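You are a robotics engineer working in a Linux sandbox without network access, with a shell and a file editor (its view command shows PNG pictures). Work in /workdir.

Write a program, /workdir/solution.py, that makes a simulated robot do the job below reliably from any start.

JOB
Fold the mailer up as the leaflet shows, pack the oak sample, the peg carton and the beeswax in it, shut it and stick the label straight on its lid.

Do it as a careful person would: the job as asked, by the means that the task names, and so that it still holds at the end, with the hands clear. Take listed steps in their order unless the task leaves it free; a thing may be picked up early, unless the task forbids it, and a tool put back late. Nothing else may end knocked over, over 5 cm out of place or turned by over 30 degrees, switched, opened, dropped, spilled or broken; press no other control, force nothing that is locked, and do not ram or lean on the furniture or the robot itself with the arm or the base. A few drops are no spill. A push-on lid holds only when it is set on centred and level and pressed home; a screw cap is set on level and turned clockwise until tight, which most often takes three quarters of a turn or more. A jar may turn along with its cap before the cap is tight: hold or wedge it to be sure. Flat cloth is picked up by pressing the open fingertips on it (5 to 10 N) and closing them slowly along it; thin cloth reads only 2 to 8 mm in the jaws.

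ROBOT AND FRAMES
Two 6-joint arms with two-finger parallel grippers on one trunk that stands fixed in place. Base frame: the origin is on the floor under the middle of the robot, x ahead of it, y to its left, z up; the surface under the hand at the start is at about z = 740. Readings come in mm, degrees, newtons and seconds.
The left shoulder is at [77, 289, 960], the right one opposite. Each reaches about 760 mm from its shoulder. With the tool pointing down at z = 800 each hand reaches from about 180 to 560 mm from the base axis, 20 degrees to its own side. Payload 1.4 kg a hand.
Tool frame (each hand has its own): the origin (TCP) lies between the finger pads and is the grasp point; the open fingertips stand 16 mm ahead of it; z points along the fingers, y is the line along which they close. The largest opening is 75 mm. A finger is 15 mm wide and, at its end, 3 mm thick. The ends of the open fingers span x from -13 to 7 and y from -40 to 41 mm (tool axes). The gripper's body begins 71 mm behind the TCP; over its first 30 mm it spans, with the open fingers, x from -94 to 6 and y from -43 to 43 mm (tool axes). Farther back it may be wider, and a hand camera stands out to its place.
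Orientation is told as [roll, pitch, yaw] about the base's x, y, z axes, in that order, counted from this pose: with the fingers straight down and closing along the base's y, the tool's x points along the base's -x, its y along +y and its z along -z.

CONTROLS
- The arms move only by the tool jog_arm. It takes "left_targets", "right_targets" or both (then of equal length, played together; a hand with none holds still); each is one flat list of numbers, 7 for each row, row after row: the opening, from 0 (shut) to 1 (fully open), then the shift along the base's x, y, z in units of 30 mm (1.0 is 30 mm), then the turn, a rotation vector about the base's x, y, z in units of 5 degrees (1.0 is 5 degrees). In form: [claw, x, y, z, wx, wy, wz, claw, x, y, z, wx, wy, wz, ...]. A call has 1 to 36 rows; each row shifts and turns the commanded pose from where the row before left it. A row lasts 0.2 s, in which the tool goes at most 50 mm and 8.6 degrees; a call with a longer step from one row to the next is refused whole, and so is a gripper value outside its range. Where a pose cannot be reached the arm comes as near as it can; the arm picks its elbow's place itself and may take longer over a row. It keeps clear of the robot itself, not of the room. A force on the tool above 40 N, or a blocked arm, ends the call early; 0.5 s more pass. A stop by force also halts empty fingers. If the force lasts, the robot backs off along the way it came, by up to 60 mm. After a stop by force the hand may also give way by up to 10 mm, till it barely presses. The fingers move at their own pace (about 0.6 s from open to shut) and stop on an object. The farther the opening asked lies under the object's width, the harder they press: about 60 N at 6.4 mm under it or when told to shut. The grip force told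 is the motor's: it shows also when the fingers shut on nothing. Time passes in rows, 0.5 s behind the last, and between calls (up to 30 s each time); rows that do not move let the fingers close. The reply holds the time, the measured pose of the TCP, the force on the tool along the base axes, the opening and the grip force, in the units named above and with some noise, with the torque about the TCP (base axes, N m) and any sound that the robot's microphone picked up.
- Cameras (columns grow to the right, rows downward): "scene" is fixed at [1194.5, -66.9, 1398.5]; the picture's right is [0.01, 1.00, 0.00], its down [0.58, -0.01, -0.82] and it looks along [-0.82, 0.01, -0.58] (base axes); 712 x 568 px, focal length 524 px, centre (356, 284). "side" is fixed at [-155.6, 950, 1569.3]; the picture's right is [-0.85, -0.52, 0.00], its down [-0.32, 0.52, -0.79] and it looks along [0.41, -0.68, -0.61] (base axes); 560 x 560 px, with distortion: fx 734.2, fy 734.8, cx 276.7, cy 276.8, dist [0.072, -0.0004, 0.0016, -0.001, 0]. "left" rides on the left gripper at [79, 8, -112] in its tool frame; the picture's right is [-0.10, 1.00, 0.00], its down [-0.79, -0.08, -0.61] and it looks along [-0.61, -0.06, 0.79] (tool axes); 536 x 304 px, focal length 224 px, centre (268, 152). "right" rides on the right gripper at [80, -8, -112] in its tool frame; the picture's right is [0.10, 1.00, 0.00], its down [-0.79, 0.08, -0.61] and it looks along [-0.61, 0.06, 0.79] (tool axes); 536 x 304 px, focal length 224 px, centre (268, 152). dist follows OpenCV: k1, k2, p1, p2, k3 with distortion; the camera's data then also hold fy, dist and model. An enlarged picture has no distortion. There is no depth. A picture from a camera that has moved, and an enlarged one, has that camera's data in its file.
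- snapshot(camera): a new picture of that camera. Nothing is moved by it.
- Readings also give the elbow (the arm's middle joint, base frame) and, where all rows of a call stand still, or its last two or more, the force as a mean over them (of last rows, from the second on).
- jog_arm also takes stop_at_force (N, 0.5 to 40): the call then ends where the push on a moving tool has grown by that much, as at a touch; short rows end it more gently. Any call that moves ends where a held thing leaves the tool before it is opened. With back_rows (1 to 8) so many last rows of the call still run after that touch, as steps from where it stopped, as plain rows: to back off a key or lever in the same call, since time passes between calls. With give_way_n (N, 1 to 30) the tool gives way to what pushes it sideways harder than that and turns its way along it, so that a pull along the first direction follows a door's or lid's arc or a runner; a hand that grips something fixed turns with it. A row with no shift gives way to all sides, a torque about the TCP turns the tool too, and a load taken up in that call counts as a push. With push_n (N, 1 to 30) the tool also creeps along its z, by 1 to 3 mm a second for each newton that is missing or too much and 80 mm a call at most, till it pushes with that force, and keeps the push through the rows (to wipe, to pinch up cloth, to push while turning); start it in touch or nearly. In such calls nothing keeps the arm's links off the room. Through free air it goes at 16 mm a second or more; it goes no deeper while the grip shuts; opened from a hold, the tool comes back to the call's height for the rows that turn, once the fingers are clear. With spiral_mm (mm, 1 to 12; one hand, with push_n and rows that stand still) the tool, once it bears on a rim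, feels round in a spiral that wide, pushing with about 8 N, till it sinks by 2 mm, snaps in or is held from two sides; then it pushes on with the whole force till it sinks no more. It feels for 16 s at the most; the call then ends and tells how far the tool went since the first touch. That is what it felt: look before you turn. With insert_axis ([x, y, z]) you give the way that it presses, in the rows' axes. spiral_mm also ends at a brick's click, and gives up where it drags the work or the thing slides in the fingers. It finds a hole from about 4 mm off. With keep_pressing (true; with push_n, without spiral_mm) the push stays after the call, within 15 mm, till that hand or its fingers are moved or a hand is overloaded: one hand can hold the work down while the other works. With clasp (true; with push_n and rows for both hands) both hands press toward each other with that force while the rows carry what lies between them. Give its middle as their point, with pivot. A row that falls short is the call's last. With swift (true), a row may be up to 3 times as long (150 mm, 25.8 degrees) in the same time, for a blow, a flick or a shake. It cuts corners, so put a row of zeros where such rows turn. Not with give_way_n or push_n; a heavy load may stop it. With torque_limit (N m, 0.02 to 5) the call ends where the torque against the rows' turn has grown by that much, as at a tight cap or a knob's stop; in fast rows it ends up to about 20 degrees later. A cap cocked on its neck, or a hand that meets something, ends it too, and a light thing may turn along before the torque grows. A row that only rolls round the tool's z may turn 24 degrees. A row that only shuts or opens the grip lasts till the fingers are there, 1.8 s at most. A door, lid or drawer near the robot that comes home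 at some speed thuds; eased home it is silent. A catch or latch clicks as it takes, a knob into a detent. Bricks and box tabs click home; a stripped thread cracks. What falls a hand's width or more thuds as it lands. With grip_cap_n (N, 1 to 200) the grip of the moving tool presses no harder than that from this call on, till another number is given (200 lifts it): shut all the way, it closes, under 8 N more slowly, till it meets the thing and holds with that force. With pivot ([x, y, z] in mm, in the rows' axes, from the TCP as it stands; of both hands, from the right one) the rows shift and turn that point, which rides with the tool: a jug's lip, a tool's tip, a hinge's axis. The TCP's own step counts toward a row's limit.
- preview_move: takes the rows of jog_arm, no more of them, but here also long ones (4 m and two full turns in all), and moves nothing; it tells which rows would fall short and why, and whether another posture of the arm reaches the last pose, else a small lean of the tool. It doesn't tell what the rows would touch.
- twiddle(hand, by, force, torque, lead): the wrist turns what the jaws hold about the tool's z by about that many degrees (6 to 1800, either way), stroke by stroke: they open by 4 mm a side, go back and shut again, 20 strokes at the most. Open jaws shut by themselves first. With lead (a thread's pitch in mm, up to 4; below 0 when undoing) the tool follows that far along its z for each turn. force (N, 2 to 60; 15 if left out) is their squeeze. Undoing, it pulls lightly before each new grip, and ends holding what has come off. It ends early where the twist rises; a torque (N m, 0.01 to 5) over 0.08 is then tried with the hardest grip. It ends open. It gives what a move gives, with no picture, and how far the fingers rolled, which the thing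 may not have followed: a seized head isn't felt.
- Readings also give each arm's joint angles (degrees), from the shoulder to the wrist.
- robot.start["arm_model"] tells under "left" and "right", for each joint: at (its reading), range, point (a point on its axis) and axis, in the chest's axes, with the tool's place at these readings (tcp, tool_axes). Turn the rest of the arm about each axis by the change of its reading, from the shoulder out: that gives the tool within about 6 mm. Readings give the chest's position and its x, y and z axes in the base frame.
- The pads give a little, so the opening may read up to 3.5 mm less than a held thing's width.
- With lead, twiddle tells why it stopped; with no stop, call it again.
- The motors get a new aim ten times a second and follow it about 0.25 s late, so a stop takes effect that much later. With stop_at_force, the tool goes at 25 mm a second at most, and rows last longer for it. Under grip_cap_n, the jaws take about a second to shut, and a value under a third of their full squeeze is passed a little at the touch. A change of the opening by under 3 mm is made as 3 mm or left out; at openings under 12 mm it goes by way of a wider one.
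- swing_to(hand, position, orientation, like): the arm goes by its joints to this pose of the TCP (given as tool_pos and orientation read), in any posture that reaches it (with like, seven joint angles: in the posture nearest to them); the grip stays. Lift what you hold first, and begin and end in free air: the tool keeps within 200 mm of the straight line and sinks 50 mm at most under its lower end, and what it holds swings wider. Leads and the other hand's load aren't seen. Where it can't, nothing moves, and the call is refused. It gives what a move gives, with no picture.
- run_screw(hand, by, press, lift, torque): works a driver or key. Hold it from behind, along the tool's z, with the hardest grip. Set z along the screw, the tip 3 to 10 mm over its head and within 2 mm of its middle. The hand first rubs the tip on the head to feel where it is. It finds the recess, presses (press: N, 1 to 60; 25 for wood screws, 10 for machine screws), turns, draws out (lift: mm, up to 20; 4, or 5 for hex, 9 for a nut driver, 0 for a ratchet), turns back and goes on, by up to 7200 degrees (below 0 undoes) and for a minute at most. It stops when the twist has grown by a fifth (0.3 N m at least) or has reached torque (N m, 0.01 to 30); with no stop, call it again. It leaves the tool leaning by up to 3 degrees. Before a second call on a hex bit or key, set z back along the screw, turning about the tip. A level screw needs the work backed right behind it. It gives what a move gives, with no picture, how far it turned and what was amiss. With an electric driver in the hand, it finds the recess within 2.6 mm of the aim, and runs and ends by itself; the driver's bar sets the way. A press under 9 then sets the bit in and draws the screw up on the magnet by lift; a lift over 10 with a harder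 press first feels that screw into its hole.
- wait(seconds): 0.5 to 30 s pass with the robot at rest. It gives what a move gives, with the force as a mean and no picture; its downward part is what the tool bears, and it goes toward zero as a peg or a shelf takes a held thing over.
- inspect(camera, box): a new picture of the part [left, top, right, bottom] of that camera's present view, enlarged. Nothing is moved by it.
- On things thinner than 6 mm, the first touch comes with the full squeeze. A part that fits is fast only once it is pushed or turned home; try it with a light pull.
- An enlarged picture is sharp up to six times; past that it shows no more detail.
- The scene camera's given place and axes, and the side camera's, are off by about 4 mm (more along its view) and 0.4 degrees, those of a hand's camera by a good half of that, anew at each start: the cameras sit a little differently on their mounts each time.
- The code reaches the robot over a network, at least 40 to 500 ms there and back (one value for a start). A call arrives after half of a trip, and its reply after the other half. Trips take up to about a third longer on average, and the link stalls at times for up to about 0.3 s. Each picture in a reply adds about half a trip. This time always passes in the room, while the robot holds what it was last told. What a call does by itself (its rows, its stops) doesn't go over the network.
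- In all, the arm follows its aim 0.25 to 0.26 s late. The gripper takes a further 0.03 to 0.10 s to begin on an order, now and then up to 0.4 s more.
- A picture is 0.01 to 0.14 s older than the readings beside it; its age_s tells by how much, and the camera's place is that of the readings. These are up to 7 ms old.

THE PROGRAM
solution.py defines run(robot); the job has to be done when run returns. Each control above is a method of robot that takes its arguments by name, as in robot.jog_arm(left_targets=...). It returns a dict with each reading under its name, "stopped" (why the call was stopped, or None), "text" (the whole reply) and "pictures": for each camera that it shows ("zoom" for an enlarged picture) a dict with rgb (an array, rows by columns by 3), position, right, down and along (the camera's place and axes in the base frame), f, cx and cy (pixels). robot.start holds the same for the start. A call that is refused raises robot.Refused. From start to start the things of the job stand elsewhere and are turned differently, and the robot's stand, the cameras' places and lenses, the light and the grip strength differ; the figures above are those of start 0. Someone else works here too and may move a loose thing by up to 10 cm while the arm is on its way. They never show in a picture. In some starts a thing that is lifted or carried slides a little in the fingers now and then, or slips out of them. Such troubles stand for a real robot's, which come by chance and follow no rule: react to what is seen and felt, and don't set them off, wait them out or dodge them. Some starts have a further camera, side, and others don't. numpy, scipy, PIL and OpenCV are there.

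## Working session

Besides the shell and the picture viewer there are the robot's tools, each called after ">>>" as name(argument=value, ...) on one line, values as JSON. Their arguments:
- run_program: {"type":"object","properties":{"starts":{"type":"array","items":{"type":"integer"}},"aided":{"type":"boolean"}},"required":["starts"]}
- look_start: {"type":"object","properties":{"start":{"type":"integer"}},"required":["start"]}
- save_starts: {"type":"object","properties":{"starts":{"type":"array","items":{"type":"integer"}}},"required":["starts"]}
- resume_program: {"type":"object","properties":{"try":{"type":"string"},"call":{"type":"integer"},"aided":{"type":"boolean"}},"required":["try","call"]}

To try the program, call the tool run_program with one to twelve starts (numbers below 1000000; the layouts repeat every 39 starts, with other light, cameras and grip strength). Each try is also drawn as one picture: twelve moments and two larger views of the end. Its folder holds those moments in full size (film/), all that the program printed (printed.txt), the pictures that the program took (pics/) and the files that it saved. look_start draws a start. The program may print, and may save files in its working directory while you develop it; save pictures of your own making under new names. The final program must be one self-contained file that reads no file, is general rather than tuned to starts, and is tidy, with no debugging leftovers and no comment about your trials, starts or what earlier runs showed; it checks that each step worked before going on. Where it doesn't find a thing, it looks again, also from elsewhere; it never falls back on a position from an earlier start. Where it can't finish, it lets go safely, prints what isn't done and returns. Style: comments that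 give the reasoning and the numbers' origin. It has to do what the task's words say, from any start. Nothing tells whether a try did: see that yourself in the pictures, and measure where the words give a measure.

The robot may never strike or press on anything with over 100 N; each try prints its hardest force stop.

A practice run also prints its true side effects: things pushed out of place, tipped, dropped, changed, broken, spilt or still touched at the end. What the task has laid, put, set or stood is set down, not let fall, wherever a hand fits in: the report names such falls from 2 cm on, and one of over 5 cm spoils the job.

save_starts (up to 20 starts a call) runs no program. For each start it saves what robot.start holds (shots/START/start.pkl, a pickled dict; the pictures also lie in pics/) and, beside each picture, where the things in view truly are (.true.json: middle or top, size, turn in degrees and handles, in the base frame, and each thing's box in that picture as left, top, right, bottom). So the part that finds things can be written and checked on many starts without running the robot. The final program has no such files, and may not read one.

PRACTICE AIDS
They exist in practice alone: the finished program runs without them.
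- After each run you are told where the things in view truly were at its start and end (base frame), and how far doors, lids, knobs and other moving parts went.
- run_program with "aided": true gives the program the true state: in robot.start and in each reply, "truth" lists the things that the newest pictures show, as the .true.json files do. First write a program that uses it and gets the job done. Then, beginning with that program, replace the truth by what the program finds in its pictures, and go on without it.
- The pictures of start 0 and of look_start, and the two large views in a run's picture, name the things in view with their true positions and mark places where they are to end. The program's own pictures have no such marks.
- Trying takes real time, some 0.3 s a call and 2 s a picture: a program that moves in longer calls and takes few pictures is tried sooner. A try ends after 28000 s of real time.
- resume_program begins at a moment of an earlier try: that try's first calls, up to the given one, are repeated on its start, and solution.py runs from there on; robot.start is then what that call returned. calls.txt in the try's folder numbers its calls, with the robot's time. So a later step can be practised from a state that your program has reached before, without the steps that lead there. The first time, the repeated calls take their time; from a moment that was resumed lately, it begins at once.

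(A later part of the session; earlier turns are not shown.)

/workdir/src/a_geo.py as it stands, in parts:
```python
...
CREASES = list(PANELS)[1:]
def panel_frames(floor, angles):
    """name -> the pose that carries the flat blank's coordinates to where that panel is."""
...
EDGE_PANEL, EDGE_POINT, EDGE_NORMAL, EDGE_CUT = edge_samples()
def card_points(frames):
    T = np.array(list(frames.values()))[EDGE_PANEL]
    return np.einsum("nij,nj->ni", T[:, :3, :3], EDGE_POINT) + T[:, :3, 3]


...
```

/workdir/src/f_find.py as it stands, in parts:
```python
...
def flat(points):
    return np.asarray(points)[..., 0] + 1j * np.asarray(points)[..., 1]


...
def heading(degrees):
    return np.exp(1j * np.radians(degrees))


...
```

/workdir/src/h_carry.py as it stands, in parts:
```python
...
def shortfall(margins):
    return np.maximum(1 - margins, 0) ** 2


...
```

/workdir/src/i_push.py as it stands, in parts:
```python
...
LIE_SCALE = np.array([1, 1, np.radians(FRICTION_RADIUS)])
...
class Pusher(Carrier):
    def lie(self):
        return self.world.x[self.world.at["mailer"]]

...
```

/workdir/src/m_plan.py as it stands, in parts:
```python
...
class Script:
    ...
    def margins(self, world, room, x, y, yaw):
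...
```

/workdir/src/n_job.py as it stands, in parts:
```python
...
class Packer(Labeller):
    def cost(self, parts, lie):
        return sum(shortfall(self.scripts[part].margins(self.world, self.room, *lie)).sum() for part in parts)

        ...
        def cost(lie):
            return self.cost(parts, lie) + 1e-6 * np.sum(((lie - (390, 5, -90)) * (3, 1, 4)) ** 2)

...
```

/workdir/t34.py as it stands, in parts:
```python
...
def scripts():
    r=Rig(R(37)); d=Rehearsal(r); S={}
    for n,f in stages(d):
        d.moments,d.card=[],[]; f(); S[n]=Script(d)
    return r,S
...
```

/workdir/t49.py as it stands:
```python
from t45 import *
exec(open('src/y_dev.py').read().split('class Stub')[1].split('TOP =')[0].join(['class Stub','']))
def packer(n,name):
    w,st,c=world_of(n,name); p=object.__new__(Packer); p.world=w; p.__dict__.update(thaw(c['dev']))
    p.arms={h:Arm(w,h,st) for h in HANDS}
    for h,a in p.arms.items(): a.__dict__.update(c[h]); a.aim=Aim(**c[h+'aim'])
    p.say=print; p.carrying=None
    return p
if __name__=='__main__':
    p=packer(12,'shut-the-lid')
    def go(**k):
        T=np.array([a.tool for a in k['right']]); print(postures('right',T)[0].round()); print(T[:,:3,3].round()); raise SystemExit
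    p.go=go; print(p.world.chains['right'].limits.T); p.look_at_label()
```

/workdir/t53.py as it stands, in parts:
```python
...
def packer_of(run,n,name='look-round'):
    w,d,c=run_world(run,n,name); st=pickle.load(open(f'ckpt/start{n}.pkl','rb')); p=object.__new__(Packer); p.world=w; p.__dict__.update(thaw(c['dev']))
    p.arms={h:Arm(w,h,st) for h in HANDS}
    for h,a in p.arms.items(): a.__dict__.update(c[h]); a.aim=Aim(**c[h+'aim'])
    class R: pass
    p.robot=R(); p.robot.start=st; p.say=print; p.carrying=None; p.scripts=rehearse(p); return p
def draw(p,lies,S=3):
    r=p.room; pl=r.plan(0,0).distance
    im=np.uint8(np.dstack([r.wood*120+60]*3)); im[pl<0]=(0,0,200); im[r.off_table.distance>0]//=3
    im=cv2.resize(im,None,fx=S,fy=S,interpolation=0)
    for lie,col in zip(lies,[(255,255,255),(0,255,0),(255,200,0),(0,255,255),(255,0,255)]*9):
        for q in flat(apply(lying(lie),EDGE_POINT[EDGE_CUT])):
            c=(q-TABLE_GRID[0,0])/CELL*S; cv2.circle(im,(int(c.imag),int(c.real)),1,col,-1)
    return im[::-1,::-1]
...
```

View /workdir/tmp/m.png

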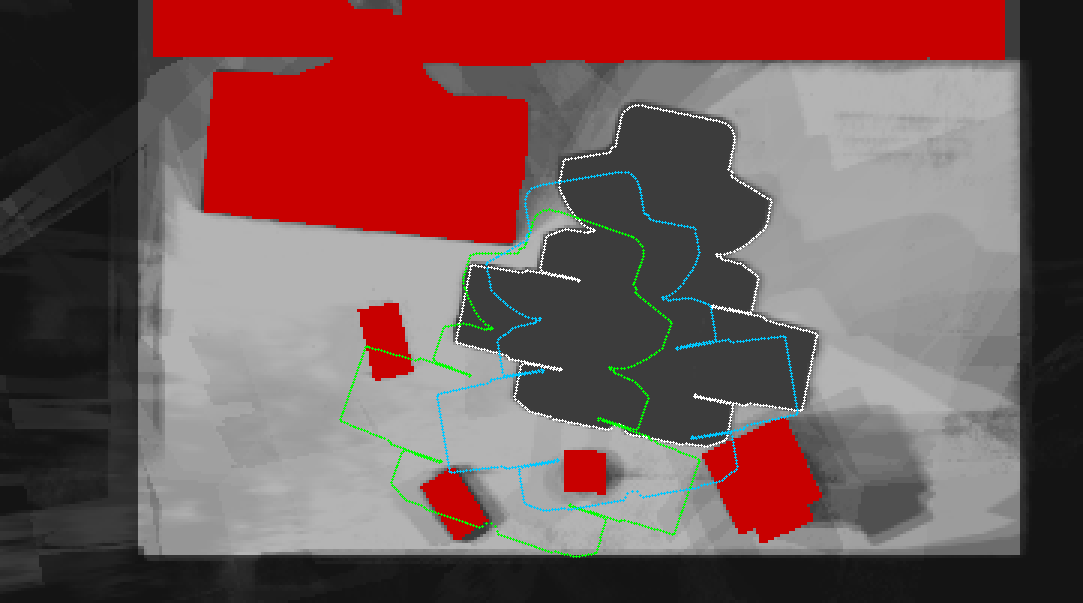

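```bash
cd /workdir && cat > t54.py <<'F'
from t53 import *
import time
p=packer_of(sys.argv[1],int(sys.argv[2])); np.set_printoptions(precision=1,suppress=True,linewidth=200)
L=np.array([(x,y,w) for x in range(325,461,15) for y in range(-160,121,20) for w in range(-130,-60,7)]); t=time.time()
C={q:np.array([p.cost([q],l) for l in L]) for q in ('ears','box')}; print(len(L),time.time()-t)
C['both']=C['ears']+C['box']
for q in C:
    for k in np.argsort(C[q])[:5]: print(q,L[k],round(C[q][k],2),*[p.scripts[r].margins(p.world,p.room,*L[k]) for r in (['ears','box'] if q=='both' else [q])])
F
export OMP_NUM_THREADS=1; python3 t54.py 061 3
```

```text
1500 14.237193822860718
ears [ 325   40 -109] 3.33 [ 2.1 -0.  -0.5  2.   1.9  1.9  4.2  3.6  3.2  5.5  1.4]
ears [ 325   20 -109] 3.52 [ 1.3 -0.1 -0.5  2.   1.9  2.   4.1  3.7  2.9  5.1  1.3]
ears [ 325   20 -102] 6.0 [ 1.3 -0.9 -0.5  3.3  1.9  2.7  4.9  3.1  3.2  5.3  1.6]
ears [ 340    0 -102] 6.21 [ 0.5 -0.9 -0.5  4.7  1.9  2.2  4.1  3.7  3.3  4.6  2. ]
ears [ 325    0 -102] 6.95 [ 0.5 -1.1 -0.5  3.3  1.9  2.6  5.   3.1  2.9  4.7  1.6]
box [ 370 -100  -81] 2.33 [-0.1 -0.   0.9  8.2  1.1  1.4  5.8  4.6  2.1  3.9  4. ]
box [ 355 -100  -81] 4.11 [-0.1 -0.7  0.5  8.2  1.1  1.8  5.7  4.1  2.1  3.9  3.5]
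box [370 -80 -81] 5.1 [ 0.7 -1.2  0.9  8.2  1.1  1.7  6.5  4.5  2.1  4.1  4. ]
box [370 -80 -88] 5.2 [ 1.1 -1.3  0.9  8.2  1.1  1.   6.7  4.5  2.5  4.3  3.7]
box [ 385 -100  -81] 5.33 [-0.3 -0.9  1.8  8.2  1.1  0.9  6.1  5.   1.9  3.9  4.4]
both [ 325   40 -109] 9.65 [ 2.1 -0.  -0.5  2.   1.9  1.9  4.2  3.6  3.2  5.5  1.4] [-0.3 -0.  -0.9  8.2  0.7  1.9  7.8  3.1  1.9  4.4  2.2]
both [ 325   20 -109] 11.79 [ 1.3 -0.1 -0.5  2.   1.9  2.   4.1  3.7  2.9  5.1  1.3] [-0.9 -0.1 -0.9  8.2  0.8  1.9  7.8  3.1  1.8  4.4  2.2]
both [ 340   40 -109] 15.2 [ 2.4 -1.2 -0.5  3.3  1.9  1.7  3.3  4.1  3.6  5.9  1.8] [-0.3 -1.2 -0.1  8.2  0.8  1.8  7.1  3.4  2.3  4.4  2.3]
both [370 -80 -81] 15.44 [-1.1 -1.2  0.   7.7  1.9  3.   5.7  3.5  2.3  3.7  4.3] [ 0.7 -1.2  0.9  8.2  1.1  1.7  6.5  4.5  2.1  4.1  4. ]
both [ 325   60 -116] 15.46 [ 3.3 -0.6 -1.2  1.   1.9  0.7  3.3  4.2  3.6  5.1  1.1] [ 0.6 -0.6 -1.2  8.2  0.7  0.7  6.1  3.2  1.1  4.7  1.9]
```

```bash
cd /workdir && cat > t55.py <<'F'
from t53 import *
import time, itertools
p=packer_of(sys.argv[1],int(sys.argv[2])); np.set_printoptions(precision=1,suppress=True,linewidth=200)
for g in p.room.goods: g.place=600+600j
a,b=p.lies['ears'],p.lies['box']
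plan=p.room.plan(0,0); 
fr=panel_frames(np.eye(4),{k:92 for k in CREASES if 'ear' in k}); outline=flat(card_points(fr)[EDGE_CUT][::3])
t=np.linspace(0,1,13)[:,None]; t0=time.time()
bows=np.array(list(itertools.product(range(-60,61,10),range(-60,61,10),range(-16,17,2))))
for name,shapes in (('one',[4*t*(1-t)]),('skew',[4*t*(1-t),6.75*t*t*(1-t),6.75*t*(1-t)**2])):
  ways=np.concatenate([a+t*(b-a)+s*bows[:,None] for s in shapes])
  cl=np.array([plan(flat(w)[:,None]+heading(w[:,2:])*outline).min(1) for w in ways])
  cost=shortfall(cl/15).sum(1)+np.tile(np.linalg.norm(bows*LIE_SCALE,axis=1),len(shapes))/100
  k=cost.argmin(); print(name,bows[k%len(bows)],k//len(bows),cl[k],cost[k],time.time()-t0); print('straight',cl[len(bows)//2])
cv2.imwrite('tmp/m.png',draw(p,ways[k][::3]))
F
export OMP_NUM_THREADS=1; python3 t55.py 061 3
```

```text
one [-20  60 -12] 0 [ 11.2  14.4  12.   12.   11.2  11.2   5.6  -5.6 -12.8 -28.8 -35.2 -20.    5.6] 32.233547884365194 0.14852190017700195
straight [ 11.2   4.   -8.  -14.4 -21.6 -28.8 -35.2 -39.2 -30.4 -25.6 -17.6  -8.8   5.6]
skew [-20  60 -12] 0 [ 11.2  14.4  12.   12.   11.2  11.2   5.6  -5.6 -12.8 -28.8 -35.2 -20.    5.6] 32.233547884365194 0.5877273082733154
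straight [ 11.2   4.   -8.  -14.4 -21.6 -28.8 -35.2 -39.2 -30.4 -25.6 -17.6  -8.8   5.6]
```

```bash
cd /workdir && cat > t56.py <<'F'
from t53 import *
import time, itertools
from scipy import ndimage
p=packer_of(sys.argv[1],int(sys.argv[2])); np.set_printoptions(precision=1,suppress=True,linewidth=200)
for g in p.room.goods: g.place=600+600j
a,b=p.lies['ears'],p.lies['box']
plan=p.room.plan(0,0); 
fr=panel_frames(np.eye(4),{k:92 for k in CREASES if 'ear' in k}); outline=flat(card_points(fr)[EDGE_CUT][::3])
xs,ys,ws=np.arange(270,500,6),np.arange(-200,120,6),np.arange(-140,-50,2.)
P=xs[:,None]+1j*ys
cl=np.stack([np.minimum(plan(P[...,None]+heading(w)*outline),(P[...,None]+heading(w)*outline).real-152).min(-1) for w in ws],-1)
ix=lambda l:(np.abs(xs-l[0]).argmin(),np.abs(ys-l[1]).argmin(),np.abs(ws-l[2]).argmin())
for th in (8,4,0.1,-5,-9,-13):
    lab,n=ndimage.label(cl>=th,np.ones((3,3,3))); print(th,n,lab[ix(a)],lab[ix(b)],lab[ix(p.lie())])
print(p.tr['mailer leaflet'],p.tr['label feeder'])
F
export OMP_NUM_THREADS=1; python3 t56.py 061 3
```

```text
8 2 0 0 2
4 3 1 2 3
0.1 3 1 2 3
-5 3 2 2 2
-9 4 2 2 2
-13 4 1 1 1
{'name': 'mailer leaflet', 'centre': [694.0, 233.0, 873.0], 'size': [420.0, 193.0, 265.0], 'yaw': -96.0, 'tilt': 0, 'foot_top_z': [740.0, 1005.0]} {'name': 'label feeder', 'centre': [272.0, -298.0, 777.0], 'size': [120.0, 118.0, 75.0], 'yaw': -65.0, 'tilt': 0, 'foot_top_z': [740.0, 815.0]}
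```

>>> run_program(starts=[7,9,13,14,15,16,17,18,19,21,22,23], aided=true)

```text
start 7: the program ran to its end; ended at 972 s after 649 calls; force stops 0; side effects: none; picture: runs/062_start7/film.png
truly, at the start (base frame, mm): mailer middle [366.0, -20.0, 741.0], turned -87.0 degrees; oak sample middle [531.0, 375.0, 748.0], turned -112.0 degrees; mailer inside top [370.0, -19.0, 743.0], turned -87.0 degrees; peg carton middle [423.0, 370.0, 748.0], turned -75.0 degrees; beeswax middle [318.0, 352.0, 748.0], turned 148.0 degrees; label middle [393.0, -336.0, 815.0], turned -83.0 degrees; mailer front wall middle [273.0, -24.0, 741.0], turned to 0.0 degrees (shut 90.0, open 0.0); mailer left inner wall middle [357.0, 183.0, 741.0], turned to 0.0 degrees (shut 90.0, open 0.0); mailer right front ear middle [279.0, -140.0, 741.0], turned to -0.0 degrees (shut 90.0, open 0.0); mailer left wall top middle [359.0, 146.0, 741.0], turned to 0.0 degrees (shut 90.0, open 0.0); mailer left front ear middle [269.0, 93.0, 741.0], turned to -0.0 degrees (shut 90.0, open 0.0); mailer left outer wall middle [360.0, 108.0, 741.0], turned to -0.0 degrees (shut 90.0, open 0.0); mailer right outer wall middle [371.0, -147.0, 741.0], turned to -0.0 degrees (shut 90.0, open 0.0); mailer right wall top middle [373.0, -185.0, 741.0], turned to 0.0 degrees (shut 90.0, open 0.0); mailer back wall middle [459.0, -16.0, 741.0], turned to -0.0 degrees (shut 90.0, open 0.0); mailer left back ear middle [453.0, 101.0, 741.0], turned to 0.0 degrees (shut 90.0, open 0.0)
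truly, at the end (base frame, mm): mailer middle [391.0, 2.0, 741.0], turned -91.0 degrees; oak sample middle [386.0, 3.0, 751.0], turned 89.0 degrees; mailer inside top [395.0, 2.0, 743.0], turned -91.0 degrees; peg carton middle [386.0, -1.0, 767.0], turned -91.0 degrees; beeswax middle [386.0, 10.0, 783.0], turned 138.0 degrees; label middle [391.0, -20.0, 810.0], turned -91.0 degrees; mailer right wall top middle [390.0, -88.0, 811.0], turned to 88.8 degrees (shut 90.0, open 0.0); mailer left wall top middle [392.0, 93.0, 810.0], turned to 93.0 degrees (shut 90.0, open 0.0); mailer left outer wall middle [392.0, 96.0, 776.0], turned to 89.6 degrees (shut 90.0, open 0.0); mailer right outer wall middle [390.0, -91.0, 776.0], turned to 89.6 degrees (shut 90.0, open 0.0); mailer left front ear middle [359.0, 93.0, 775.0], turned to 89.6 degrees (shut 90.0, open 0.0); mailer right inner wall middle [390.0, -84.0, 777.0], turned to 90.6 degrees (shut 90.0, open 0.0); mailer left inner wall middle [392.0, 89.0, 776.0], turned to 86.4 degrees (shut 90.0, open 0.0); mailer right front ear middle [357.0, -87.0, 775.0], turned to 89.5 degrees (shut 90.0, open 0.0); mailer right lid wing middle [391.0, -78.0, 783.0], turned to 92.4 degrees (shut 90.0, open 0.0); mailer left lid wing middle [393.0, 83.0, 783.0], turned to 94.1 degrees (shut 90.0, open 0.0)
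truly, parts that move: mailer front wall turns from 90 (shut) to 0 (open) degrees: 0 at the start, -1 to 92.3 on the way, 89.3 at the end; mailer left inner wall turns from 90 (shut) to 0 (open) degrees: 0 at the start, -0.3 to 105.1 on the way, 86.4 at the end; mailer right front ear turns from 90 (shut) to 0 (open) degrees: -0 at the start, -0 to 172 on the way, 89.5 at the end; mailer left wall top turns from 90 (shut) to 0 (open) degrees: 0 at the start, -0.7 to 98.2 on the way, 93 at the end; mailer left front ear turns from 90 (shut) to 0 (open) degrees: -0 at the start, -0 to 172 on the way, 89.6 at the end; mailer left outer wall turns from 90 (shut) to 0 (open) degrees: -0 at the start, -2.8 to 90.4 on the way, 89.6 at the end; mailer right outer wall turns from 90 (shut) to 0 (open) degrees: -0 at the start, -3.2 to 90.4 on the way, 89.6 at the end; mailer right wall top turns from 90 (shut) to 0 (open) degrees: 0 at the start, -0.7 to 98.2 on the way, 88.8 at the end

start 9: the program ran to its end; ended at 1139 s after 660 calls; force stops 0; side effects: none; picture: runs/062_start9/film.png
truly, at the start (base frame, mm): mailer middle [403.0, 6.0, 741.0], turned -109.0 degrees; oak sample middle [360.0, 247.0, 748.0], turned 64.0 degrees; mailer inside top [407.0, 5.0, 743.0], turned -109.0 degrees; peg carton middle [572.0, 336.0, 748.0], turned 71.0 degrees; beeswax middle [589.0, 137.0, 748.0], turned -68.0 degrees; label middle [500.0, -325.0, 815.0], turned -85.0 degrees; mailer right wall top middle [350.0, -151.0, 741.0], turned to 0.0 degrees (shut 90.0, open 0.0); mailer right outer wall middle [362.0, -115.0, 741.0], turned to -0.0 degrees (shut 90.0, open 0.0); mailer right front ear middle [279.0, -75.0, 741.0], turned to -0.0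 degrees (shut 90.0, open 0.0); mailer right inner wall middle [338.0, -186.0, 741.0], turned to 0.0 degrees (shut 90.0, open 0.0); mailer left front ear middle [353.0, 146.0, 741.0], turned to -0.0 degrees (shut 90.0, open 0.0); mailer right back ear middle [453.0, -134.0, 741.0], turned to 0.0 degrees (shut 90.0, open 0.0); mailer left inner wall middle [468.0, 198.0, 741.0], turned to 0.0 degrees (shut 90.0, open 0.0); mailer left wall top middle [456.0, 163.0, 741.0], turned to 0.0 degrees (shut 90.0, open 0.0); mailer front wall middle [315.0, 36.0, 741.0], turned to 0.0 degrees (shut 90.0, open 0.0); mailer left outer wall middle [444.0, 127.0, 741.0], turned to -0.0 degrees (shut 90.0, open 0.0)
truly, at the end (base frame, mm): mailer middle [393.0, 4.0, 741.0], turned -92.0 degrees; oak sample middle [392.0, 8.0, 751.0], turned -91.0 degrees; peg carton middle [392.0, 2.0, 767.0], turned -91.0 degrees; beeswax middle [393.0, 11.0, 783.0], turned -20.0 degrees; label middle [393.0, -17.0, 810.0], turned -91.0 degrees; mailer right wall top middle [391.0, -87.0, 811.0], turned to 86.5 degrees (shut 90.0, open 0.0); mailer left wall top middle [396.0, 94.0, 811.0], turned to 84.5 degrees (shut 90.0, open 0.0); mailer right outer wall middle [391.0, -90.0, 776.0], turned to 89.6 degrees (shut 90.0, open 0.0); mailer left outer wall middle [396.0, 97.0, 776.0], turned to 89.6 degrees (shut 90.0, open 0.0); mailer left front ear middle [363.0, 95.0, 775.0], turned to 89.7 degrees (shut 90.0, open 0.0); mailer right inner wall middle [391.0, -83.0, 777.0], turned to 92.9 degrees (shut 90.0, open 0.0); mailer left inner wall middle [396.0, 90.0, 777.0], turned to 94.9 degrees (shut 90.0, open 0.0); mailer right front ear middle [358.0, -86.0, 775.0], turned to 89.5 degrees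 (shut 90.0, open 0.0); mailer right lid wing middle [392.0, -77.0, 783.0], turned to 93.1 degrees (shut 90.0, open 0.0); mailer right back ear middle [423.0, -87.0, 774.0], turned to 89.5 degrees (shut 90.0, open 0.0); mailer left lid wing middle [397.0, 84.0, 783.0], turned to 93.2 degrees (shut 90.0, open 0.0)
truly, parts that move: mailer right wall top turns from 90 (shut) to 0 (open) degrees: 0 at the start, -1 to 98.3 on the way, 86.5 at the end; mailer right outer wall turns from 90 (shut) to 0 (open) degrees: -0 at the start, -4.2 to 90.4 on the way, 89.6 at the end; mailer right front ear turns from 90 (shut) to 0 (open) degrees: -0 at the start, -0 to 172 on the way, 89.5 at the end; mailer right inner wall turns from 90 (shut) to 0 (open) degrees: 0 at the start, -0.7 to 103.6 on the way, 92.9 at the end; mailer left front ear turns from 90 (shut) to 0 (open) degrees: -0 at the start, -0 to 172 on the way, 89.7 at the end; mailer right back ear turns from 90 (shut) to 0 (open) degrees: 0 at the start, 0 to 172 on the way, 89.5 at the end; mailer left inner wall turns from 90 (shut) to 0 (open) degrees: 0 at the start, -0.1 to 106.1 on the way, 94.9 at the end; mailer left wall top turns from 90 (shut) to 0 (open) degrees: 0 at the start, -0.3 to 98.2 on the way, 84.5 at the end

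start 13: the program ran to its end; ended at 1264 s after 674 calls; force stops 0; side effects: none; picture: runs/062_start13/film.png
truly, at the start (base frame, mm): mailer middle [428.0, -89.0, 741.0], turned -120.0 degrees; oak sample middle [493.0, 318.0, 748.0], turned 53.0 degrees; mailer inside top [432.0, -91.0, 743.0], turned -120.0 degrees; peg carton middle [447.0, 157.0, 748.0], turned -123.0 degrees; beeswax middle [322.0, 268.0, 748.0], turned 103.0 degrees; label middle [386.0, -508.0, 815.0], turned -81.0 degrees; mailer right front ear middle [290.0, -143.0, 741.0], turned to -0.0 degrees (shut 90.0, open 0.0); mailer front wall middle [348.0, -42.0, 741.0], turned to 0.0 degrees (shut 90.0, open 0.0); mailer right outer wall middle [364.0, -200.0, 741.0], turned to -0.0 degrees (shut 90.0, open 0.0); mailer left front ear middle [407.0, 58.0, 741.0], turned to -0.0 degrees (shut 90.0, open 0.0); mailer right wall top middle [345.0, -232.0, 741.0], turned to 0.0 degrees (shut 90.0, open 0.0); mailer right inner wall middle [326.0, -265.0, 741.0], turned to 0.0 degrees (shut 90.0, open 0.0); mailer right back ear middle [449.0, -236.0, 741.0], turned to 0.0 degrees (shut 90.0, open 0.0); mailer back wall middle [509.0, -136.0, 741.0], turned to -0.0 degrees (shut 90.0, open 0.0); mailer left outer wall middle [492.0, 22.0, 741.0], turned to -0.0 degrees (shut 90.0, open 0.0); mailer left wall top middle [512.0, 54.0, 741.0], turned to 0.0 degrees (shut 90.0, open 0.0)
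truly, at the end (base frame, mm): oak sample middle [394.0, 13.0, 751.0], turned -92.0 degrees; mailer inside top [399.0, 3.0, 743.0], turned -92.0 degrees; peg carton middle [391.0, 1.0, 767.0], turned -92.0 degrees; beeswax middle [391.0, 13.0, 783.0], turned 99.0 degrees; label middle [396.0, -16.0, 810.0], turned 88.0 degrees; mailer left wall top middle [398.0, 94.0, 810.0], turned to 93.1 degrees (shut 90.0, open 0.0); mailer right wall top middle [392.0, -87.0, 811.0], turned to 81.5 degrees (shut 90.0, open 0.0); mailer left outer wall middle [398.0, 97.0, 776.0], turned to 89.6 degrees (shut 90.0, open 0.0); mailer right outer wall middle [392.0, -90.0, 776.0], turned to 89.7 degrees (shut 90.0, open 0.0); mailer left front ear middle [365.0, 94.0, 775.0], turned to 89.8 degrees (shut 90.0, open 0.0); mailer left inner wall middle [398.0, 90.0, 776.0], turned to 86.3 degrees (shut 90.0, open 0.0); mailer left lid wing middle [399.0, 84.0, 783.0], turned to 94.0 degrees (shut 90.0, open 0.0); mailer right inner wall middle [392.0, -83.0, 778.0], turned to 97.9 degrees (shut 90.0, open 0.0); mailer right lid wing middle [394.0, -77.0, 783.0], turned to 94.4 degrees (shut 90.0, open 0.0); mailer right back ear middle [424.0, -88.0, 774.0], turned to 89.5 degrees (shut 90.0, open 0.0); mailer lid middle [396.0, 3.0, 808.0], turned to 91.4 degrees (shut 90.0, open 0.0)
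truly, parts that move: mailer right front ear turns from 90 (shut) to 0 (open) degrees: -0 at the start, -0 to 172 on the way, 90.9 at the end; mailer front wall turns from 90 (shut) to 0 (open) degrees: 0 at the start, -1.1 to 92.3 on the way, 89.4 at the end; mailer right outer wall turns from 90 (shut) to 0 (open) degrees: -0 at the start, -3.9 to 90.4 on the way, 89.7 at the end; mailer left front ear turns from 90 (shut) to 0 (open) degrees: -0 at the start, -0 to 172 on the way, 89.8 at the end; mailer right wall top turns from 90 (shut) to 0 (open) degrees: 0 at the start, -0.9 to 98.1 on the way, 81.5 at the end; mailer right inner wall turns from 90 (shut) to 0 (open) degrees: 0 at the start, -0.6 to 103.6 on the way, 97.9 at the end; mailer right back ear turns from 90 (shut) to 0 (open) degrees: 0 at the start, 0 to 172 on the way, 89.5 at the end; mailer back wall turns from 90 (shut) to 0 (open) degrees: -0 at the start, -0.1 to 92.3 on the way, 90.7 at the end

start 14: the program ran to its end; ended at 1220 s after 652 calls; force stops 0; side effects: none; picture: runs/062_start14/film.png
truly, at the start (base frame, mm): mailer middle [433.0, 96.0, 741.0], turned -151.0 degrees; oak sample middle [646.0, 362.0, 748.0], turned 124.0 degrees; mailer inside top [435.0, 92.0, 743.0], turned -151.0 degrees; peg carton middle [445.0, 480.0, 748.0], turned 18.0 degrees; beeswax middle [354.0, 279.0, 748.0], turned 148.0 degrees; label middle [488.0, -312.0, 815.0], turned -98.0 degrees; mailer right inner wall middle [256.0, -3.0, 741.0], turned to -0.0 degrees (shut 90.0, open 0.0); mailer right wall top middle [288.0, 15.0, 741.0], turned to -0.0 degrees (shut 90.0, open 0.0); mailer right outer wall middle [321.0, 34.0, 741.0], turned to -0.0 degrees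 (shut 90.0, open 0.0); mailer right back ear middle [376.0, -41.0, 741.0], turned to 0.0 degrees (shut 90.0, open 0.0); mailer front wall middle [388.0, 177.0, 741.0], turned to 0.0 degrees (shut 90.0, open 0.0); mailer right front ear middle [287.0, 120.0, 741.0], turned to -0.0 degrees (shut 90.0, open 0.0); mailer right lid wing middle [429.0, -119.0, 741.0], turned to 0.0 degrees (shut 90.0, open 0.0); mailer left front ear middle [491.0, 233.0, 741.0], turned to -0.0 degrees (shut 90.0, open 0.0); mailer back wall middle [479.0, 14.0, 741.0], turned to -0.0 degrees (shut 90.0, open 0.0); mailer lid middle [523.0, -66.0, 741.0], turned to -0.0 degrees (shut 90.0, open 0.0)
truly, at the end (base frame, mm): mailer middle [395.0, 3.0, 741.0], turned -94.0 degrees; oak sample middle [392.0, 9.0, 751.0], turned 87.0 degrees; mailer inside top [399.0, 3.0, 743.0], turned -94.0 degrees; peg carton middle [392.0, 4.0, 767.0], turned -94.0 degrees; beeswax middle [392.0, 16.0, 783.0], turned 151.0 degrees; label middle [393.0, -18.0, 810.0], turned -93.0 degrees; mailer right wall top middle [389.0, -87.0, 811.0], turned to 80.1 degrees (shut 90.0, open 0.0); mailer left wall top middle [400.0, 93.0, 810.0], turned to 93.0 degrees (shut 90.0, open 0.0); mailer right outer wall middle [389.0, -90.0, 776.0], turned to 89.7 degrees (shut 90.0, open 0.0); mailer left outer wall middle [401.0, 96.0, 776.0], turned to 89.6 degrees (shut 90.0, open 0.0); mailer right inner wall middle [389.0, -83.0, 778.0], turned to 99.2 degrees (shut 90.0, open 0.0); mailer right front ear middle [356.0, -85.0, 775.0], turned to 89.5 degrees (shut 90.0, open 0.0); mailer right lid wing middle [391.0, -77.0, 783.0], turned to 94.5 degrees (shut 90.0, open 0.0); mailer right back ear middle [421.0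, -89.0, 774.0], turned to 89.5 degrees (shut 90.0, open 0.0); mailer left front ear middle [367.0, 95.0, 775.0], turned to 89.8 degrees (shut 90.0, open 0.0); mailer left inner wall middle [400.0, 89.0, 776.0], turned to 86.4 degrees (shut 90.0, open 0.0)
truly, parts that move: mailer right inner wall turns from 90 (shut) to 0 (open) degrees: -0 at the start, -0.4 to 108.5 on the way, 99.2 at the end; mailer right wall top turns from 90 (shut) to 0 (open) degrees: -0 at the start, -0.7 to 97.6 on the way, 80.1 at the end; mailer right outer wall turns from 90 (shut) to 0 (open) degrees: -0 at the start, -3.3 to 90.4 on the way, 89.7 at the end; mailer right back ear turns from 90 (shut) to 0 (open) degrees: 0 at the start, 0 to 172 on the way, 89.5 at the end; mailer front wall turns from 90 (shut) to 0 (open) degrees: 0 at the start, -1.1 to 92.3 on the way, 89.2 at the end; mailer right front ear turns from 90 (shut) to 0 (open) degrees: -0 at the start, -0 to 172 on the way, 89.5 at the end; mailer right lid wing turns from 90 (shut) to 0 (open) degrees: 0 at the start, 0 to 172 on the way, 94.5 at the end; mailer left front ear turns from 90 (shut) to 0 (open) degrees: -0 at the start, -0 to 172 on the way, 89.8 at the end

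start 15: the program ran to its end; ended at 1067 s after 606 calls; force stops 0; side effects: none; picture: runs/062_start15/film.png
truly, at the start (base frame, mm): mailer middle [338.0, -95.0, 741.0], turned -109.0 degrees; oak sample middle [497.0, 258.0, 748.0], turned -14.0 degrees; mailer inside top [342.0, -97.0, 743.0], turned -109.0 degrees; peg carton middle [363.0, 281.0, 748.0], turned 0.0 degrees; beeswax middle [386.0, 187.0, 748.0], turned -5.0 degrees; label middle [460.0, -405.0, 815.0], turned -112.0 degrees; mailer left front ear middle [289.0, 45.0, 741.0], turned to -0.0 degrees (shut 90.0, open 0.0); mailer left wall top middle [392.0, 61.0, 741.0], turned to 0.0 degrees (shut 90.0, open 0.0); mailer left inner wall middle [404.0, 97.0, 741.0], turned to 0.0 degrees (shut 90.0, open 0.0); mailer left outer wall middle [380.0, 26.0, 741.0], turned to -0.0 degrees (shut 90.0, open 0.0); mailer right outer wall middle [296.0, -216.0, 741.0], turned to -0.0 degrees (shut 90.0, open 0.0); mailer front wall middle [250.0, -65.0, 741.0], turned to 0.0 degrees (shut 90.0, open 0.0); mailer right front ear middle [213.0, -175.0, 741.0], turned to -0.0 degrees (shut 90.0, open 0.0); mailer back wall middle [427.0, -126.0, 741.0], turned to -0.0 degrees (shut 90.0, open 0.0); mailer right wall top middle [284.0, -252.0, 741.0], turned to 0.0 degrees (shut 90.0, open 0.0); mailer right back ear middle [387.0, -235.0, 741.0], turned to 0.0 degrees (shut 90.0, open 0.0)
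truly, at the end (base frame, mm): mailer middle [385.0, 1.0, 741.0], turned -93.0 degrees; oak sample middle [381.0, 5.0, 751.0], turned -93.0 degrees; label middle [384.0, -17.0, 810.0], turned -92.0 degrees; mailer right wall top middle [381.0, -89.0, 810.0], turned to 93.1 degrees (shut 90.0, open 0.0); mailer left wall top middle [389.0, 91.0, 811.0], turned to 87.0 degrees (shut 90.0, open 0.0); mailer right outer wall middle [381.0, -92.0, 776.0], turned to 89.6 degrees (shut 90.0, open 0.0); mailer right inner wall middle [381.0, -85.0, 776.0], turned to 86.3 degrees (shut 90.0, open 0.0); mailer right front ear middle [348.0, -87.0, 775.0], turned to 89.5 degrees (shut 90.0, open 0.0); mailer left outer wall middle [389.0, 94.0, 776.0], turned to 89.6 degrees (shut 90.0, open 0.0); mailer right lid wing middle [382.0, -79.0, 783.0], turned to 94.7 degrees (shut 90.0, open 0.0); mailer right back ear middle [413.0, -91.0, 774.0], turned to 89.5 degrees (shut 90.0, open 0.0); mailer left inner wall middle [389.0, 87.0, 777.0], turned to 92.4 degrees (shut 90.0, open 0.0); mailer left lid wing middle [390.0, 81.0, 783.0], turned to 94.2 degrees (shut 90.0, open 0.0); mailer left back ear middle [421.0, 89.0, 774.0], turned to 89.5 degrees (shut 90.0, open 0.0); mailer lid middle [385.0, 1.0, 808.0], turned to 91.1 degrees (shut 90.0, open 0.0); mailer tuck flap middle [329.0, 4.0, 775.0], turned to 88.5 degrees (shut 90.0, open 0.0)
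truly, parts that move: mailer left front ear turns from 90 (shut) to 0 (open) degrees: -0 at the start, -0 to 172 on the way, 89.5 at the end; mailer left wall top turns from 90 (shut) to 0 (open) degrees: 0 at the start, -0.8 to 98.2 on the way, 87 at the end; mailer left inner wall turns from 90 (shut) to 0 (open) degrees: 0 at the start, -0.4 to 104.1 on the way, 92.4 at the end; mailer left outer wall turns from 90 (shut) to 0 (open) degrees: -0 at the start, -3.3 to 90.4 on the way, 89.6 at the end; mailer right outer wall turns from 90 (shut) to 0 (open) degrees: -0 at the start, -3.9 to 90.4 on the way, 89.6 at the end; mailer front wall turns from 90 (shut) to 0 (open) degrees: 0 at the start, -1.1 to 92.3 on the way, 89.3 at the end; mailer right front ear turns from 90 (shut) to 0 (open) degrees: -0 at the start, -0 to 172 on the way, 89.5 at the end; mailer back wall turns from 90 (shut) to 0 (open) degrees: -0 at the start, -0.2 to 92.3 on the way, 91.1 at the end

start 16: the program ran to its end; ended at 1033 s after 674 calls; force stops 0; side effects: none; picture: runs/062_start16/film.png
truly, at the start (base frame, mm): mailer middle [424.0, -99.0, 741.0], turned -89.0 degrees; oak sample middle [545.0, 312.0, 748.0], turned -171.0 degrees; mailer inside top [428.0, -99.0, 743.0], turned -89.0 degrees; peg carton middle [301.0, 313.0, 748.0], turned -142.0 degrees; beeswax middle [489.0, 189.0, 748.0], turned -122.0 degrees; label middle [284.0, -401.0, 815.0], turned -88.0 degrees; mailer front wall middle [331.0, -101.0, 741.0], turned to 0.0 degrees (shut 90.0, open 0.0); mailer left front ear middle [330.0, 16.0, 741.0], turned to -0.0 degrees (shut 90.0, open 0.0); mailer right front ear middle [335.0, -217.0, 741.0], turned to -0.0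 degrees (shut 90.0, open 0.0); mailer left outer wall middle [422.0, 29.0, 741.0], turned to -0.0 degrees (shut 90.0, open 0.0); mailer right outer wall middle [427.0, -227.0, 741.0], turned to -0.0 degrees (shut 90.0, open 0.0); mailer left wall top middle [421.0, 67.0, 741.0], turned to 0.0 degrees (shut 90.0, open 0.0); mailer right wall top middle [428.0, -265.0, 741.0], turned to 0.0 degrees (shut 90.0, open 0.0); mailer back wall middle [518.0, -97.0, 741.0], turned to -0.0 degrees (shut 90.0, open 0.0); mailer left inner wall middle [420.0, 104.0, 741.0], turned to 0.0 degrees (shut 90.0, open 0.0); mailer left back ear middle [514.0, 19.0, 741.0], turned to 0.0 degrees (shut 90.0, open 0.0)
truly, at the end (base frame, mm): mailer middle [389.0, 4.0, 741.0], turned -91.0 degrees; oak sample middle [385.0, 10.0, 751.0], turned 90.0 degrees; mailer inside top [393.0, 4.0, 743.0], turned -91.0 degrees; peg carton middle [387.0, 4.0, 767.0], turned 90.0 degrees; label middle [284.0, -401.0, 815.0], turned -88.0 degrees; mailer left wall top middle [390.0, 95.0, 811.0], turned to 81.9 degrees (shut 90.0, open 0.0); mailer right wall top middle [388.0, -86.0, 810.0], turned to 93.1 degrees (shut 90.0, open 0.0); mailer left outer wall middle [390.0, 98.0, 776.0], turned to 89.7 degrees (shut 90.0, open 0.0); mailer right outer wall middle [388.0, -89.0, 776.0], turned to 89.6 degrees (shut 90.0, open 0.0); mailer left inner wall middle [390.0, 91.0, 777.0], turned to 97.4 degrees (shut 90.0, open 0.0); mailer left lid wing middle [391.0, 85.0, 783.0], turned to 93.0 degrees (shut 90.0, open 0.0); mailer right inner wall middle [388.0, -82.0, 776.0], turned to 86.3 degrees (shut 90.0, open 0.0); mailer right lid wing middle [389.0, -77.0, 783.0], turned to 92.2 degrees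 (shut 90.0, open 0.0); mailer lid middle [389.0, 4.0, 808.0], turned to 91.4 degrees (shut 90.0, open 0.0); label feeder middle [317.0, -400.0, 777.0], turned -88.0 degrees; mailer tuck flap middle [333.0, 5.0, 775.0], turned to 88.2 degrees (shut 90.0, open 0.0)
truly, parts that move: mailer front wall turns from 90 (shut) to 0 (open) degrees: 0 at the start, -2 to 92.3 on the way, 89.2 at the end; mailer left front ear turns from 90 (shut) to 0 (open) degrees: -0 at the start, -0 to 172 on the way, 89.5 at the end; mailer right front ear turns from 90 (shut) to 0 (open) degrees: -0 at the start, -0 to 172 on the way, 91 at the end; mailer left outer wall turns from 90 (shut) to 0 (open) degrees: -0 at the start, -4.4 to 90.4 on the way, 89.7 at the end; mailer right outer wall turns from 90 (shut) to 0 (open) degrees: -0 at the start, -5.8 to 90.4 on the way, 89.6 at the end; mailer left wall top turns from 90 (shut) to 0 (open) degrees: 0 at the start, -0.9 to 98.1 on the way, 81.9 at the end; mailer right wall top turns from 90 (shut) to 0 (open) degrees: 0 at the start, -1.7 to 98 on the way, 93.1 at the end; mailer back wall turns from 90 (shut) to 0 (open) degrees: -0 at the start, -0.3 to 92.3 on the way, 90.8 at the end

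start 17: the program ran to its end; ended at 775 s after 470 calls; force stops 0; side effects: none; picture: runs/062_start17/film.png
truly, at the start (base frame, mm): mailer middle [422.0, 64.0, 741.0], turned -92.0 degrees; oak sample middle [657.0, 313.0, 748.0], turned -9.0 degrees; mailer inside top [426.0, 64.0, 743.0], turned -92.0 degrees; peg carton middle [612.0, 409.0, 748.0], turned 5.0 degrees; beeswax middle [412.0, 384.0, 748.0], turned -107.0 degrees; label middle [576.0, -281.0, 815.0], turned -121.0 degrees; mailer right front ear middle [326.0, -49.0, 741.0], turned to -0.0 degrees (shut 90.0, open 0.0); mailer front wall middle [329.0, 67.0, 741.0], turned to -0.0 degrees (shut 90.0, open 0.0); mailer right outer wall middle [418.0, -64.0, 741.0], turned to -0.0 degrees (shut 90.0, open 0.0); mailer right wall top middle [417.0, -102.0, 741.0], turned to 0.0 degrees (shut 90.0, open 0.0); mailer right inner wall middle [415.0, -139.0, 741.0], turned to 0.0 degrees (shut 90.0, open 0.0); mailer left front ear middle [334.0, 183.0, 741.0], turned to -0.0 degrees (shut 90.0, open 0.0); mailer left inner wall middle [429.0, 267.0, 741.0], turned to 0.0 degrees (shut 90.0, open 0.0); mailer left wall top middle [428.0, 230.0, 741.0], turned to 0.0 degrees (shut 90.0, open 0.0); mailer left outer wall middle [426.0, 192.0, 741.0], turned to -0.0 degrees (shut 90.0, open 0.0); mailer right back ear middle [510.0, -55.0, 741.0], turned to 0.0 degrees (shut 90.0, open 0.0)
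truly, at the end (base frame, mm): mailer middle [389.0, 10.0, 741.0], turned -90.0 degrees; oak sample middle [657.0, 313.0, 748.0], turned -9.0 degrees; mailer inside top [393.0, 10.0, 743.0], turned -90.0 degrees; peg carton middle [612.0, 409.0, 748.0], turned 5.0 degrees; beeswax middle [412.0, 384.0, 748.0], turned -107.0 degrees; label middle [576.0, -281.0, 815.0], turned -121.0 degrees; mailer right wall top middle [389.0, -80.0, 811.0], turned to 80.5 degrees (shut 90.0, open 0.0); mailer left wall top middle [389.0, 100.0, 811.0], turned to 80.4 degrees (shut 90.0, open 0.0); mailer right outer wall middle [389.0, -84.0, 776.0], turned to 89.7 degrees (shut 90.0, open 0.0); mailer right lid wing middle [478.0, -98.0, 860.0], turned to 1.1 degrees (shut 90.0, open 0.0); mailer left lid wing middle [478.0, 117.0, 860.0], turned to 1.1 degrees (shut 90.0, open 0.0); mailer left outer wall middle [389.0, 103.0, 776.0], turned to 89.7 degrees (shut 90.0, open 0.0); mailer right inner wall middle [389.0, -77.0, 778.0], turned to 98.9 degrees (shut 90.0, open 0.0); mailer right front ear middle [356.0, -80.0, 775.0], turned to 89.5 degrees (shut 90.0, open 0.0); mailer left inner wall middle [389.0, 96.0, 778.0], turned to 99.0 degrees (shut 90.0, open 0.0); mailer left front ear middle [356.0, 100.0, 775.0], turned to 89.5 degrees (shut 90.0, open 0.0)
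truly, parts that move: mailer right front ear turns from 90 (shut) to 0 (open) degrees: -0 at the start, -0 to 172 on the way, 89.5 at the end; mailer front wall turns from 90 (shut) to 0 (open) degrees: -0 at the start, -1.7 to 92.3 on the way, 89.3 at the end; mailer right outer wall turns from 90 (shut) to 0 (open) degrees: -0 at the start, -2.4 to 90.4 on the way, 89.7 at the end; mailer right wall top turns from 90 (shut) to 0 (open) degrees: 0 at the start, -0.3 to 98.3 on the way, 80.5 at the end; mailer right inner wall turns from 90 (shut) to 0 (open) degrees: 0 at the start, -0.1 to 104.3 on the way, 98.9 at the end; mailer left front ear turns from 90 (shut) to 0 (open) degrees: -0 at the start, -0 to 172 on the way, 89.5 at the end; mailer left inner wall turns from 90 (shut) to 0 (open) degrees: 0 at the start, -0.1 to 106 on the way, 99 at the end; mailer left wall top turns from 90 (shut) to 0 (open) degrees: 0 at the start, -0.3 to 98.1 on the way, 80.4 at the end

start 18: the program ran to its end; ended at 1002 s after 621 calls; force stops 0; side effects: none; picture: runs/062_start18/film.png
truly, at the start (base frame, mm): mailer middle [303.0, -104.0, 741.0], turned -81.0 degrees; oak sample middle [477.0, 263.0, 748.0], turned 165.0 degrees; mailer inside top [307.0, -103.0, 743.0], turned -81.0 degrees; peg carton middle [382.0, 158.0, 748.0], turned -77.0 degrees; beeswax middle [487.0, 172.0, 748.0], turned 69.0 degrees; label middle [515.0, -392.0, 815.0], turned -53.0 degrees; mailer right outer wall middle [323.0, -230.0, 741.0], turned to -0.0 degrees (shut 90.0, open 0.0); mailer back wall middle [396.0, -89.0, 741.0], turned to -0.0 degrees (shut 90.0, open 0.0); mailer front wall middle [211.0, -119.0, 741.0], turned to -0.0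 degrees (shut 90.0, open 0.0); mailer right back ear middle [413.0, -204.0, 741.0], turned to 0.0 degrees (shut 90.0, open 0.0); mailer right front ear middle [231.0, -233.0, 741.0], turned to -0.0 degrees (shut 90.0, open 0.0); mailer right wall top middle [329.0, -268.0, 741.0], turned to 0.0 degrees (shut 90.0, open 0.0); mailer right inner wall middle [335.0, -305.0, 741.0], turned to 0.0 degrees (shut 90.0, open 0.0); mailer left outer wall middle [283.0, 22.0, 741.0], turned to -0.0 degrees (shut 90.0, open 0.0); mailer left back ear middle [376.0, 25.0, 741.0], turned to 0.0 degrees (shut 90.0, open 0.0); mailer left front ear middle [194.0, -4.0, 741.0], turned to -0.0 degrees (shut 90.0, open 0.0)
truly, at the end (base frame, mm): mailer middle [393.0, 7.0, 741.0], turned -90.0 degrees; oak sample middle [393.0, 12.0, 751.0], turned 90.0 degrees; mailer inside top [397.0, 7.0, 743.0], turned -90.0 degrees; peg carton middle [392.0, 4.0, 767.0], turned -90.0 degrees; beeswax middle [391.0, 16.0, 783.0], turned 99.0 degrees; label middle [390.0, -11.0, 810.0], turned 82.0 degrees; mailer left wall top middle [393.0, 97.0, 810.0], turned to 92.9 degrees (shut 90.0, open 0.0); mailer right wall top middle [394.0, -83.0, 811.0], turned to 85.1 degrees (shut 90.0, open 0.0); mailer left outer wall middle [393.0, 100.0, 776.0], turned to 89.6 degrees (shut 90.0, open 0.0); mailer right outer wall middle [394.0, -87.0, 776.0], turned to 89.6 degrees (shut 90.0, open 0.0); mailer left front ear middle [360.0, 97.0, 775.0], turned to 89.6 degrees (shut 90.0, open 0.0); mailer right front ear middle [361.0, -84.0, 775.0], turned to 89.5 degrees (shut 90.0, open 0.0); mailer left inner wall middle [393.0, 93.0, 776.0], turned to 86.5 degrees (shut 90.0, open 0.0); mailer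 right inner wall middle [394.0, -80.0, 777.0], turned to 94.3 degrees (shut 90.0, open 0.0); mailer left lid wing middle [394.0, 88.0, 783.0], turned to 92.0 degrees (shut 90.0, open 0.0); mailer right lid wing middle [395.0, -73.0, 783.0], turned to 94.0 degrees (shut 90.0, open 0.0)
truly, parts that move: mailer right outer wall turns from 90 (shut) to 0 (open) degrees: -0 at the start, -4.2 to 90.4 on the way, 89.6 at the end; mailer back wall turns from 90 (shut) to 0 (open) degrees: -0 at the start, -0.1 to 92.3 on the way, 90.8 at the end; mailer front wall turns from 90 (shut) to 0 (open) degrees: -0 at the start, -1.2 to 92.3 on the way, 89 at the end; mailer right back ear turns from 90 (shut) to 0 (open) degrees: 0 at the start, 0 to 172 on the way, 89.5 at the end; mailer right front ear turns from 90 (shut) to 0 (open) degrees: -0 at the start, -0 to 172 on the way, 89.5 at the end; mailer right wall top turns from 90 (shut) to 0 (open) degrees: 0 at the start, -1 to 98.1 on the way, 85.1 at the end; mailer right inner wall turns from 90 (shut) to 0 (open) degrees: 0 at the start, -0.6 to 104.2 on the way, 94.3 at the end; mailer left outer wall turns from 90 (shut) to 0 (open) degrees: -0 at the start, -2.9 to 90.4 on the way, 89.6 at the end

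start 19: the program ran to its end; ended at 1188 s after 636 calls; force stops 0; side effects: none; picture: runs/062_start19/film.png
truly, at the start (base frame, mm): mailer middle [357.0, 22.0, 741.0], turned -91.0 degrees; oak sample middle [588.0, 232.0, 748.0], turned -49.0 degrees; mailer inside top [361.0, 22.0, 743.0], turned -91.0 degrees; peg carton middle [557.0, 414.0, 748.0], turned -111.0 degrees; beeswax middle [407.0, 340.0, 748.0], turned -162.0 degrees; label middle [553.0, -295.0, 815.0], turned -82.0 degrees; mailer right front ear middle [263.0, -93.0, 741.0], turned to -0.0 degrees (shut 90.0, open 0.0); mailer front wall middle [263.0, 23.0, 741.0], turned to -0.0 degrees (shut 90.0, open 0.0); mailer right outer wall middle [355.0, -106.0, 741.0], turned to -0.0 degrees (shut 90.0, open 0.0); mailer right wall top middle [355.0, -144.0, 741.0], turned to 0.0 degrees (shut 90.0, open 0.0); mailer right inner wall middle [354.0, -181.0, 741.0], turned to 0.0 degrees (shut 90.0, open 0.0); mailer right back ear middle [447.0, -95.0, 741.0], turned to 0.0 degrees (shut 90.0, open 0.0); mailer back wall middle [450.0, 21.0, 741.0], turned to -0.0 degrees (shut 90.0, open 0.0); mailer left front ear middle [266.0, 139.0, 741.0], turned to -0.0 degrees (shut 90.0, open 0.0); mailer left outer wall middle [358.0, 150.0, 741.0], turned to -0.0 degrees (shut 90.0, open 0.0); mailer left wall top middle [358.0, 188.0, 741.0], turned to 0.0 degrees (shut 90.0, open 0.0)
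truly, at the end (base frame, mm): mailer middle [382.0, -30.0, 741.0], turned -90.0 degrees; oak sample middle [382.0, -31.0, 751.0], turned 90.0 degrees; mailer inside top [386.0, -30.0, 743.0], turned -90.0 degrees; peg carton middle [378.0, -32.0, 767.0], turned 90.0 degrees; beeswax middle [381.0, -23.0, 783.0], turned -174.0 degrees; label middle [380.0, -49.0, 810.0], turned -90.0 degrees; mailer right wall top middle [382.0, -120.0, 811.0], turned to 80.9 degrees (shut 90.0, open 0.0); mailer left wall top middle [383.0, 60.0, 810.0], turned to 93.1 degrees (shut 90.0, open 0.0); mailer right outer wall middle [382.0, -124.0, 776.0], turned to 89.7 degrees (shut 90.0, open 0.0); mailer left outer wall middle [383.0, 63.0, 776.0], turned to 89.6 degrees (shut 90.0, open 0.0); mailer right inner wall middle [382.0, -117.0, 778.0], turned to 98.4 degrees (shut 90.0, open 0.0); mailer right lid wing middle [383.0, -110.0, 783.0], turned to 94.5 degrees (shut 90.0, open 0.0); mailer right back ear middle [414.0, -121.0, 774.0], turned to 89.5 degrees (shut 90.0, open 0.0); mailer left front ear middle [350.0, 60.0, 775.0], turned to 89.8 degrees (shut 90.0, open 0.0); mailer left inner wall middle [383.0, 56.0, 776.0], turned to 86.3 degrees (shut 90.0, open 0.0); mailer left lid wing middle [384.0, 50.0, 783.0], turned to 94.6 degrees (shut 90.0, open 0.0)
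truly, parts that move: mailer right front ear turns from 90 (shut) to 0 (open) degrees: -0 at the start, -0 to 172 on the way, 90.7 at the end; mailer front wall turns from 90 (shut) to 0 (open) degrees: -0 at the start, -0.8 to 92.3 on the way, 89.3 at the end; mailer right outer wall turns from 90 (shut) to 0 (open) degrees: -0 at the start, -1.5 to 90.4 on the way, 89.7 at the end; mailer right wall top turns from 90 (shut) to 0 (open) degrees: 0 at the start, -0.1 to 98.2 on the way, 80.9 at the end; mailer right inner wall turns from 90 (shut) to 0 (open) degrees: 0 at the start, -0.1 to 103.8 on the way, 98.4 at the end; mailer right back ear turns from 90 (shut) to 0 (open) degrees: 0 at the start, 0 to 172 on the way, 89.5 at the end; mailer back wall turns from 90 (shut) to 0 (open) degrees: -0 at the start, -0.5 to 92.3 on the way, 91.1 at the end; mailer left front ear turns from 90 (shut) to 0 (open) degrees: -0 at the start, -0 to 172 on the way, 89.8 at the end

start 21: the program ran to its end; ended at 1154 s after 644 calls; force stops 0; side effects: none; picture: runs/062_start21/film.png
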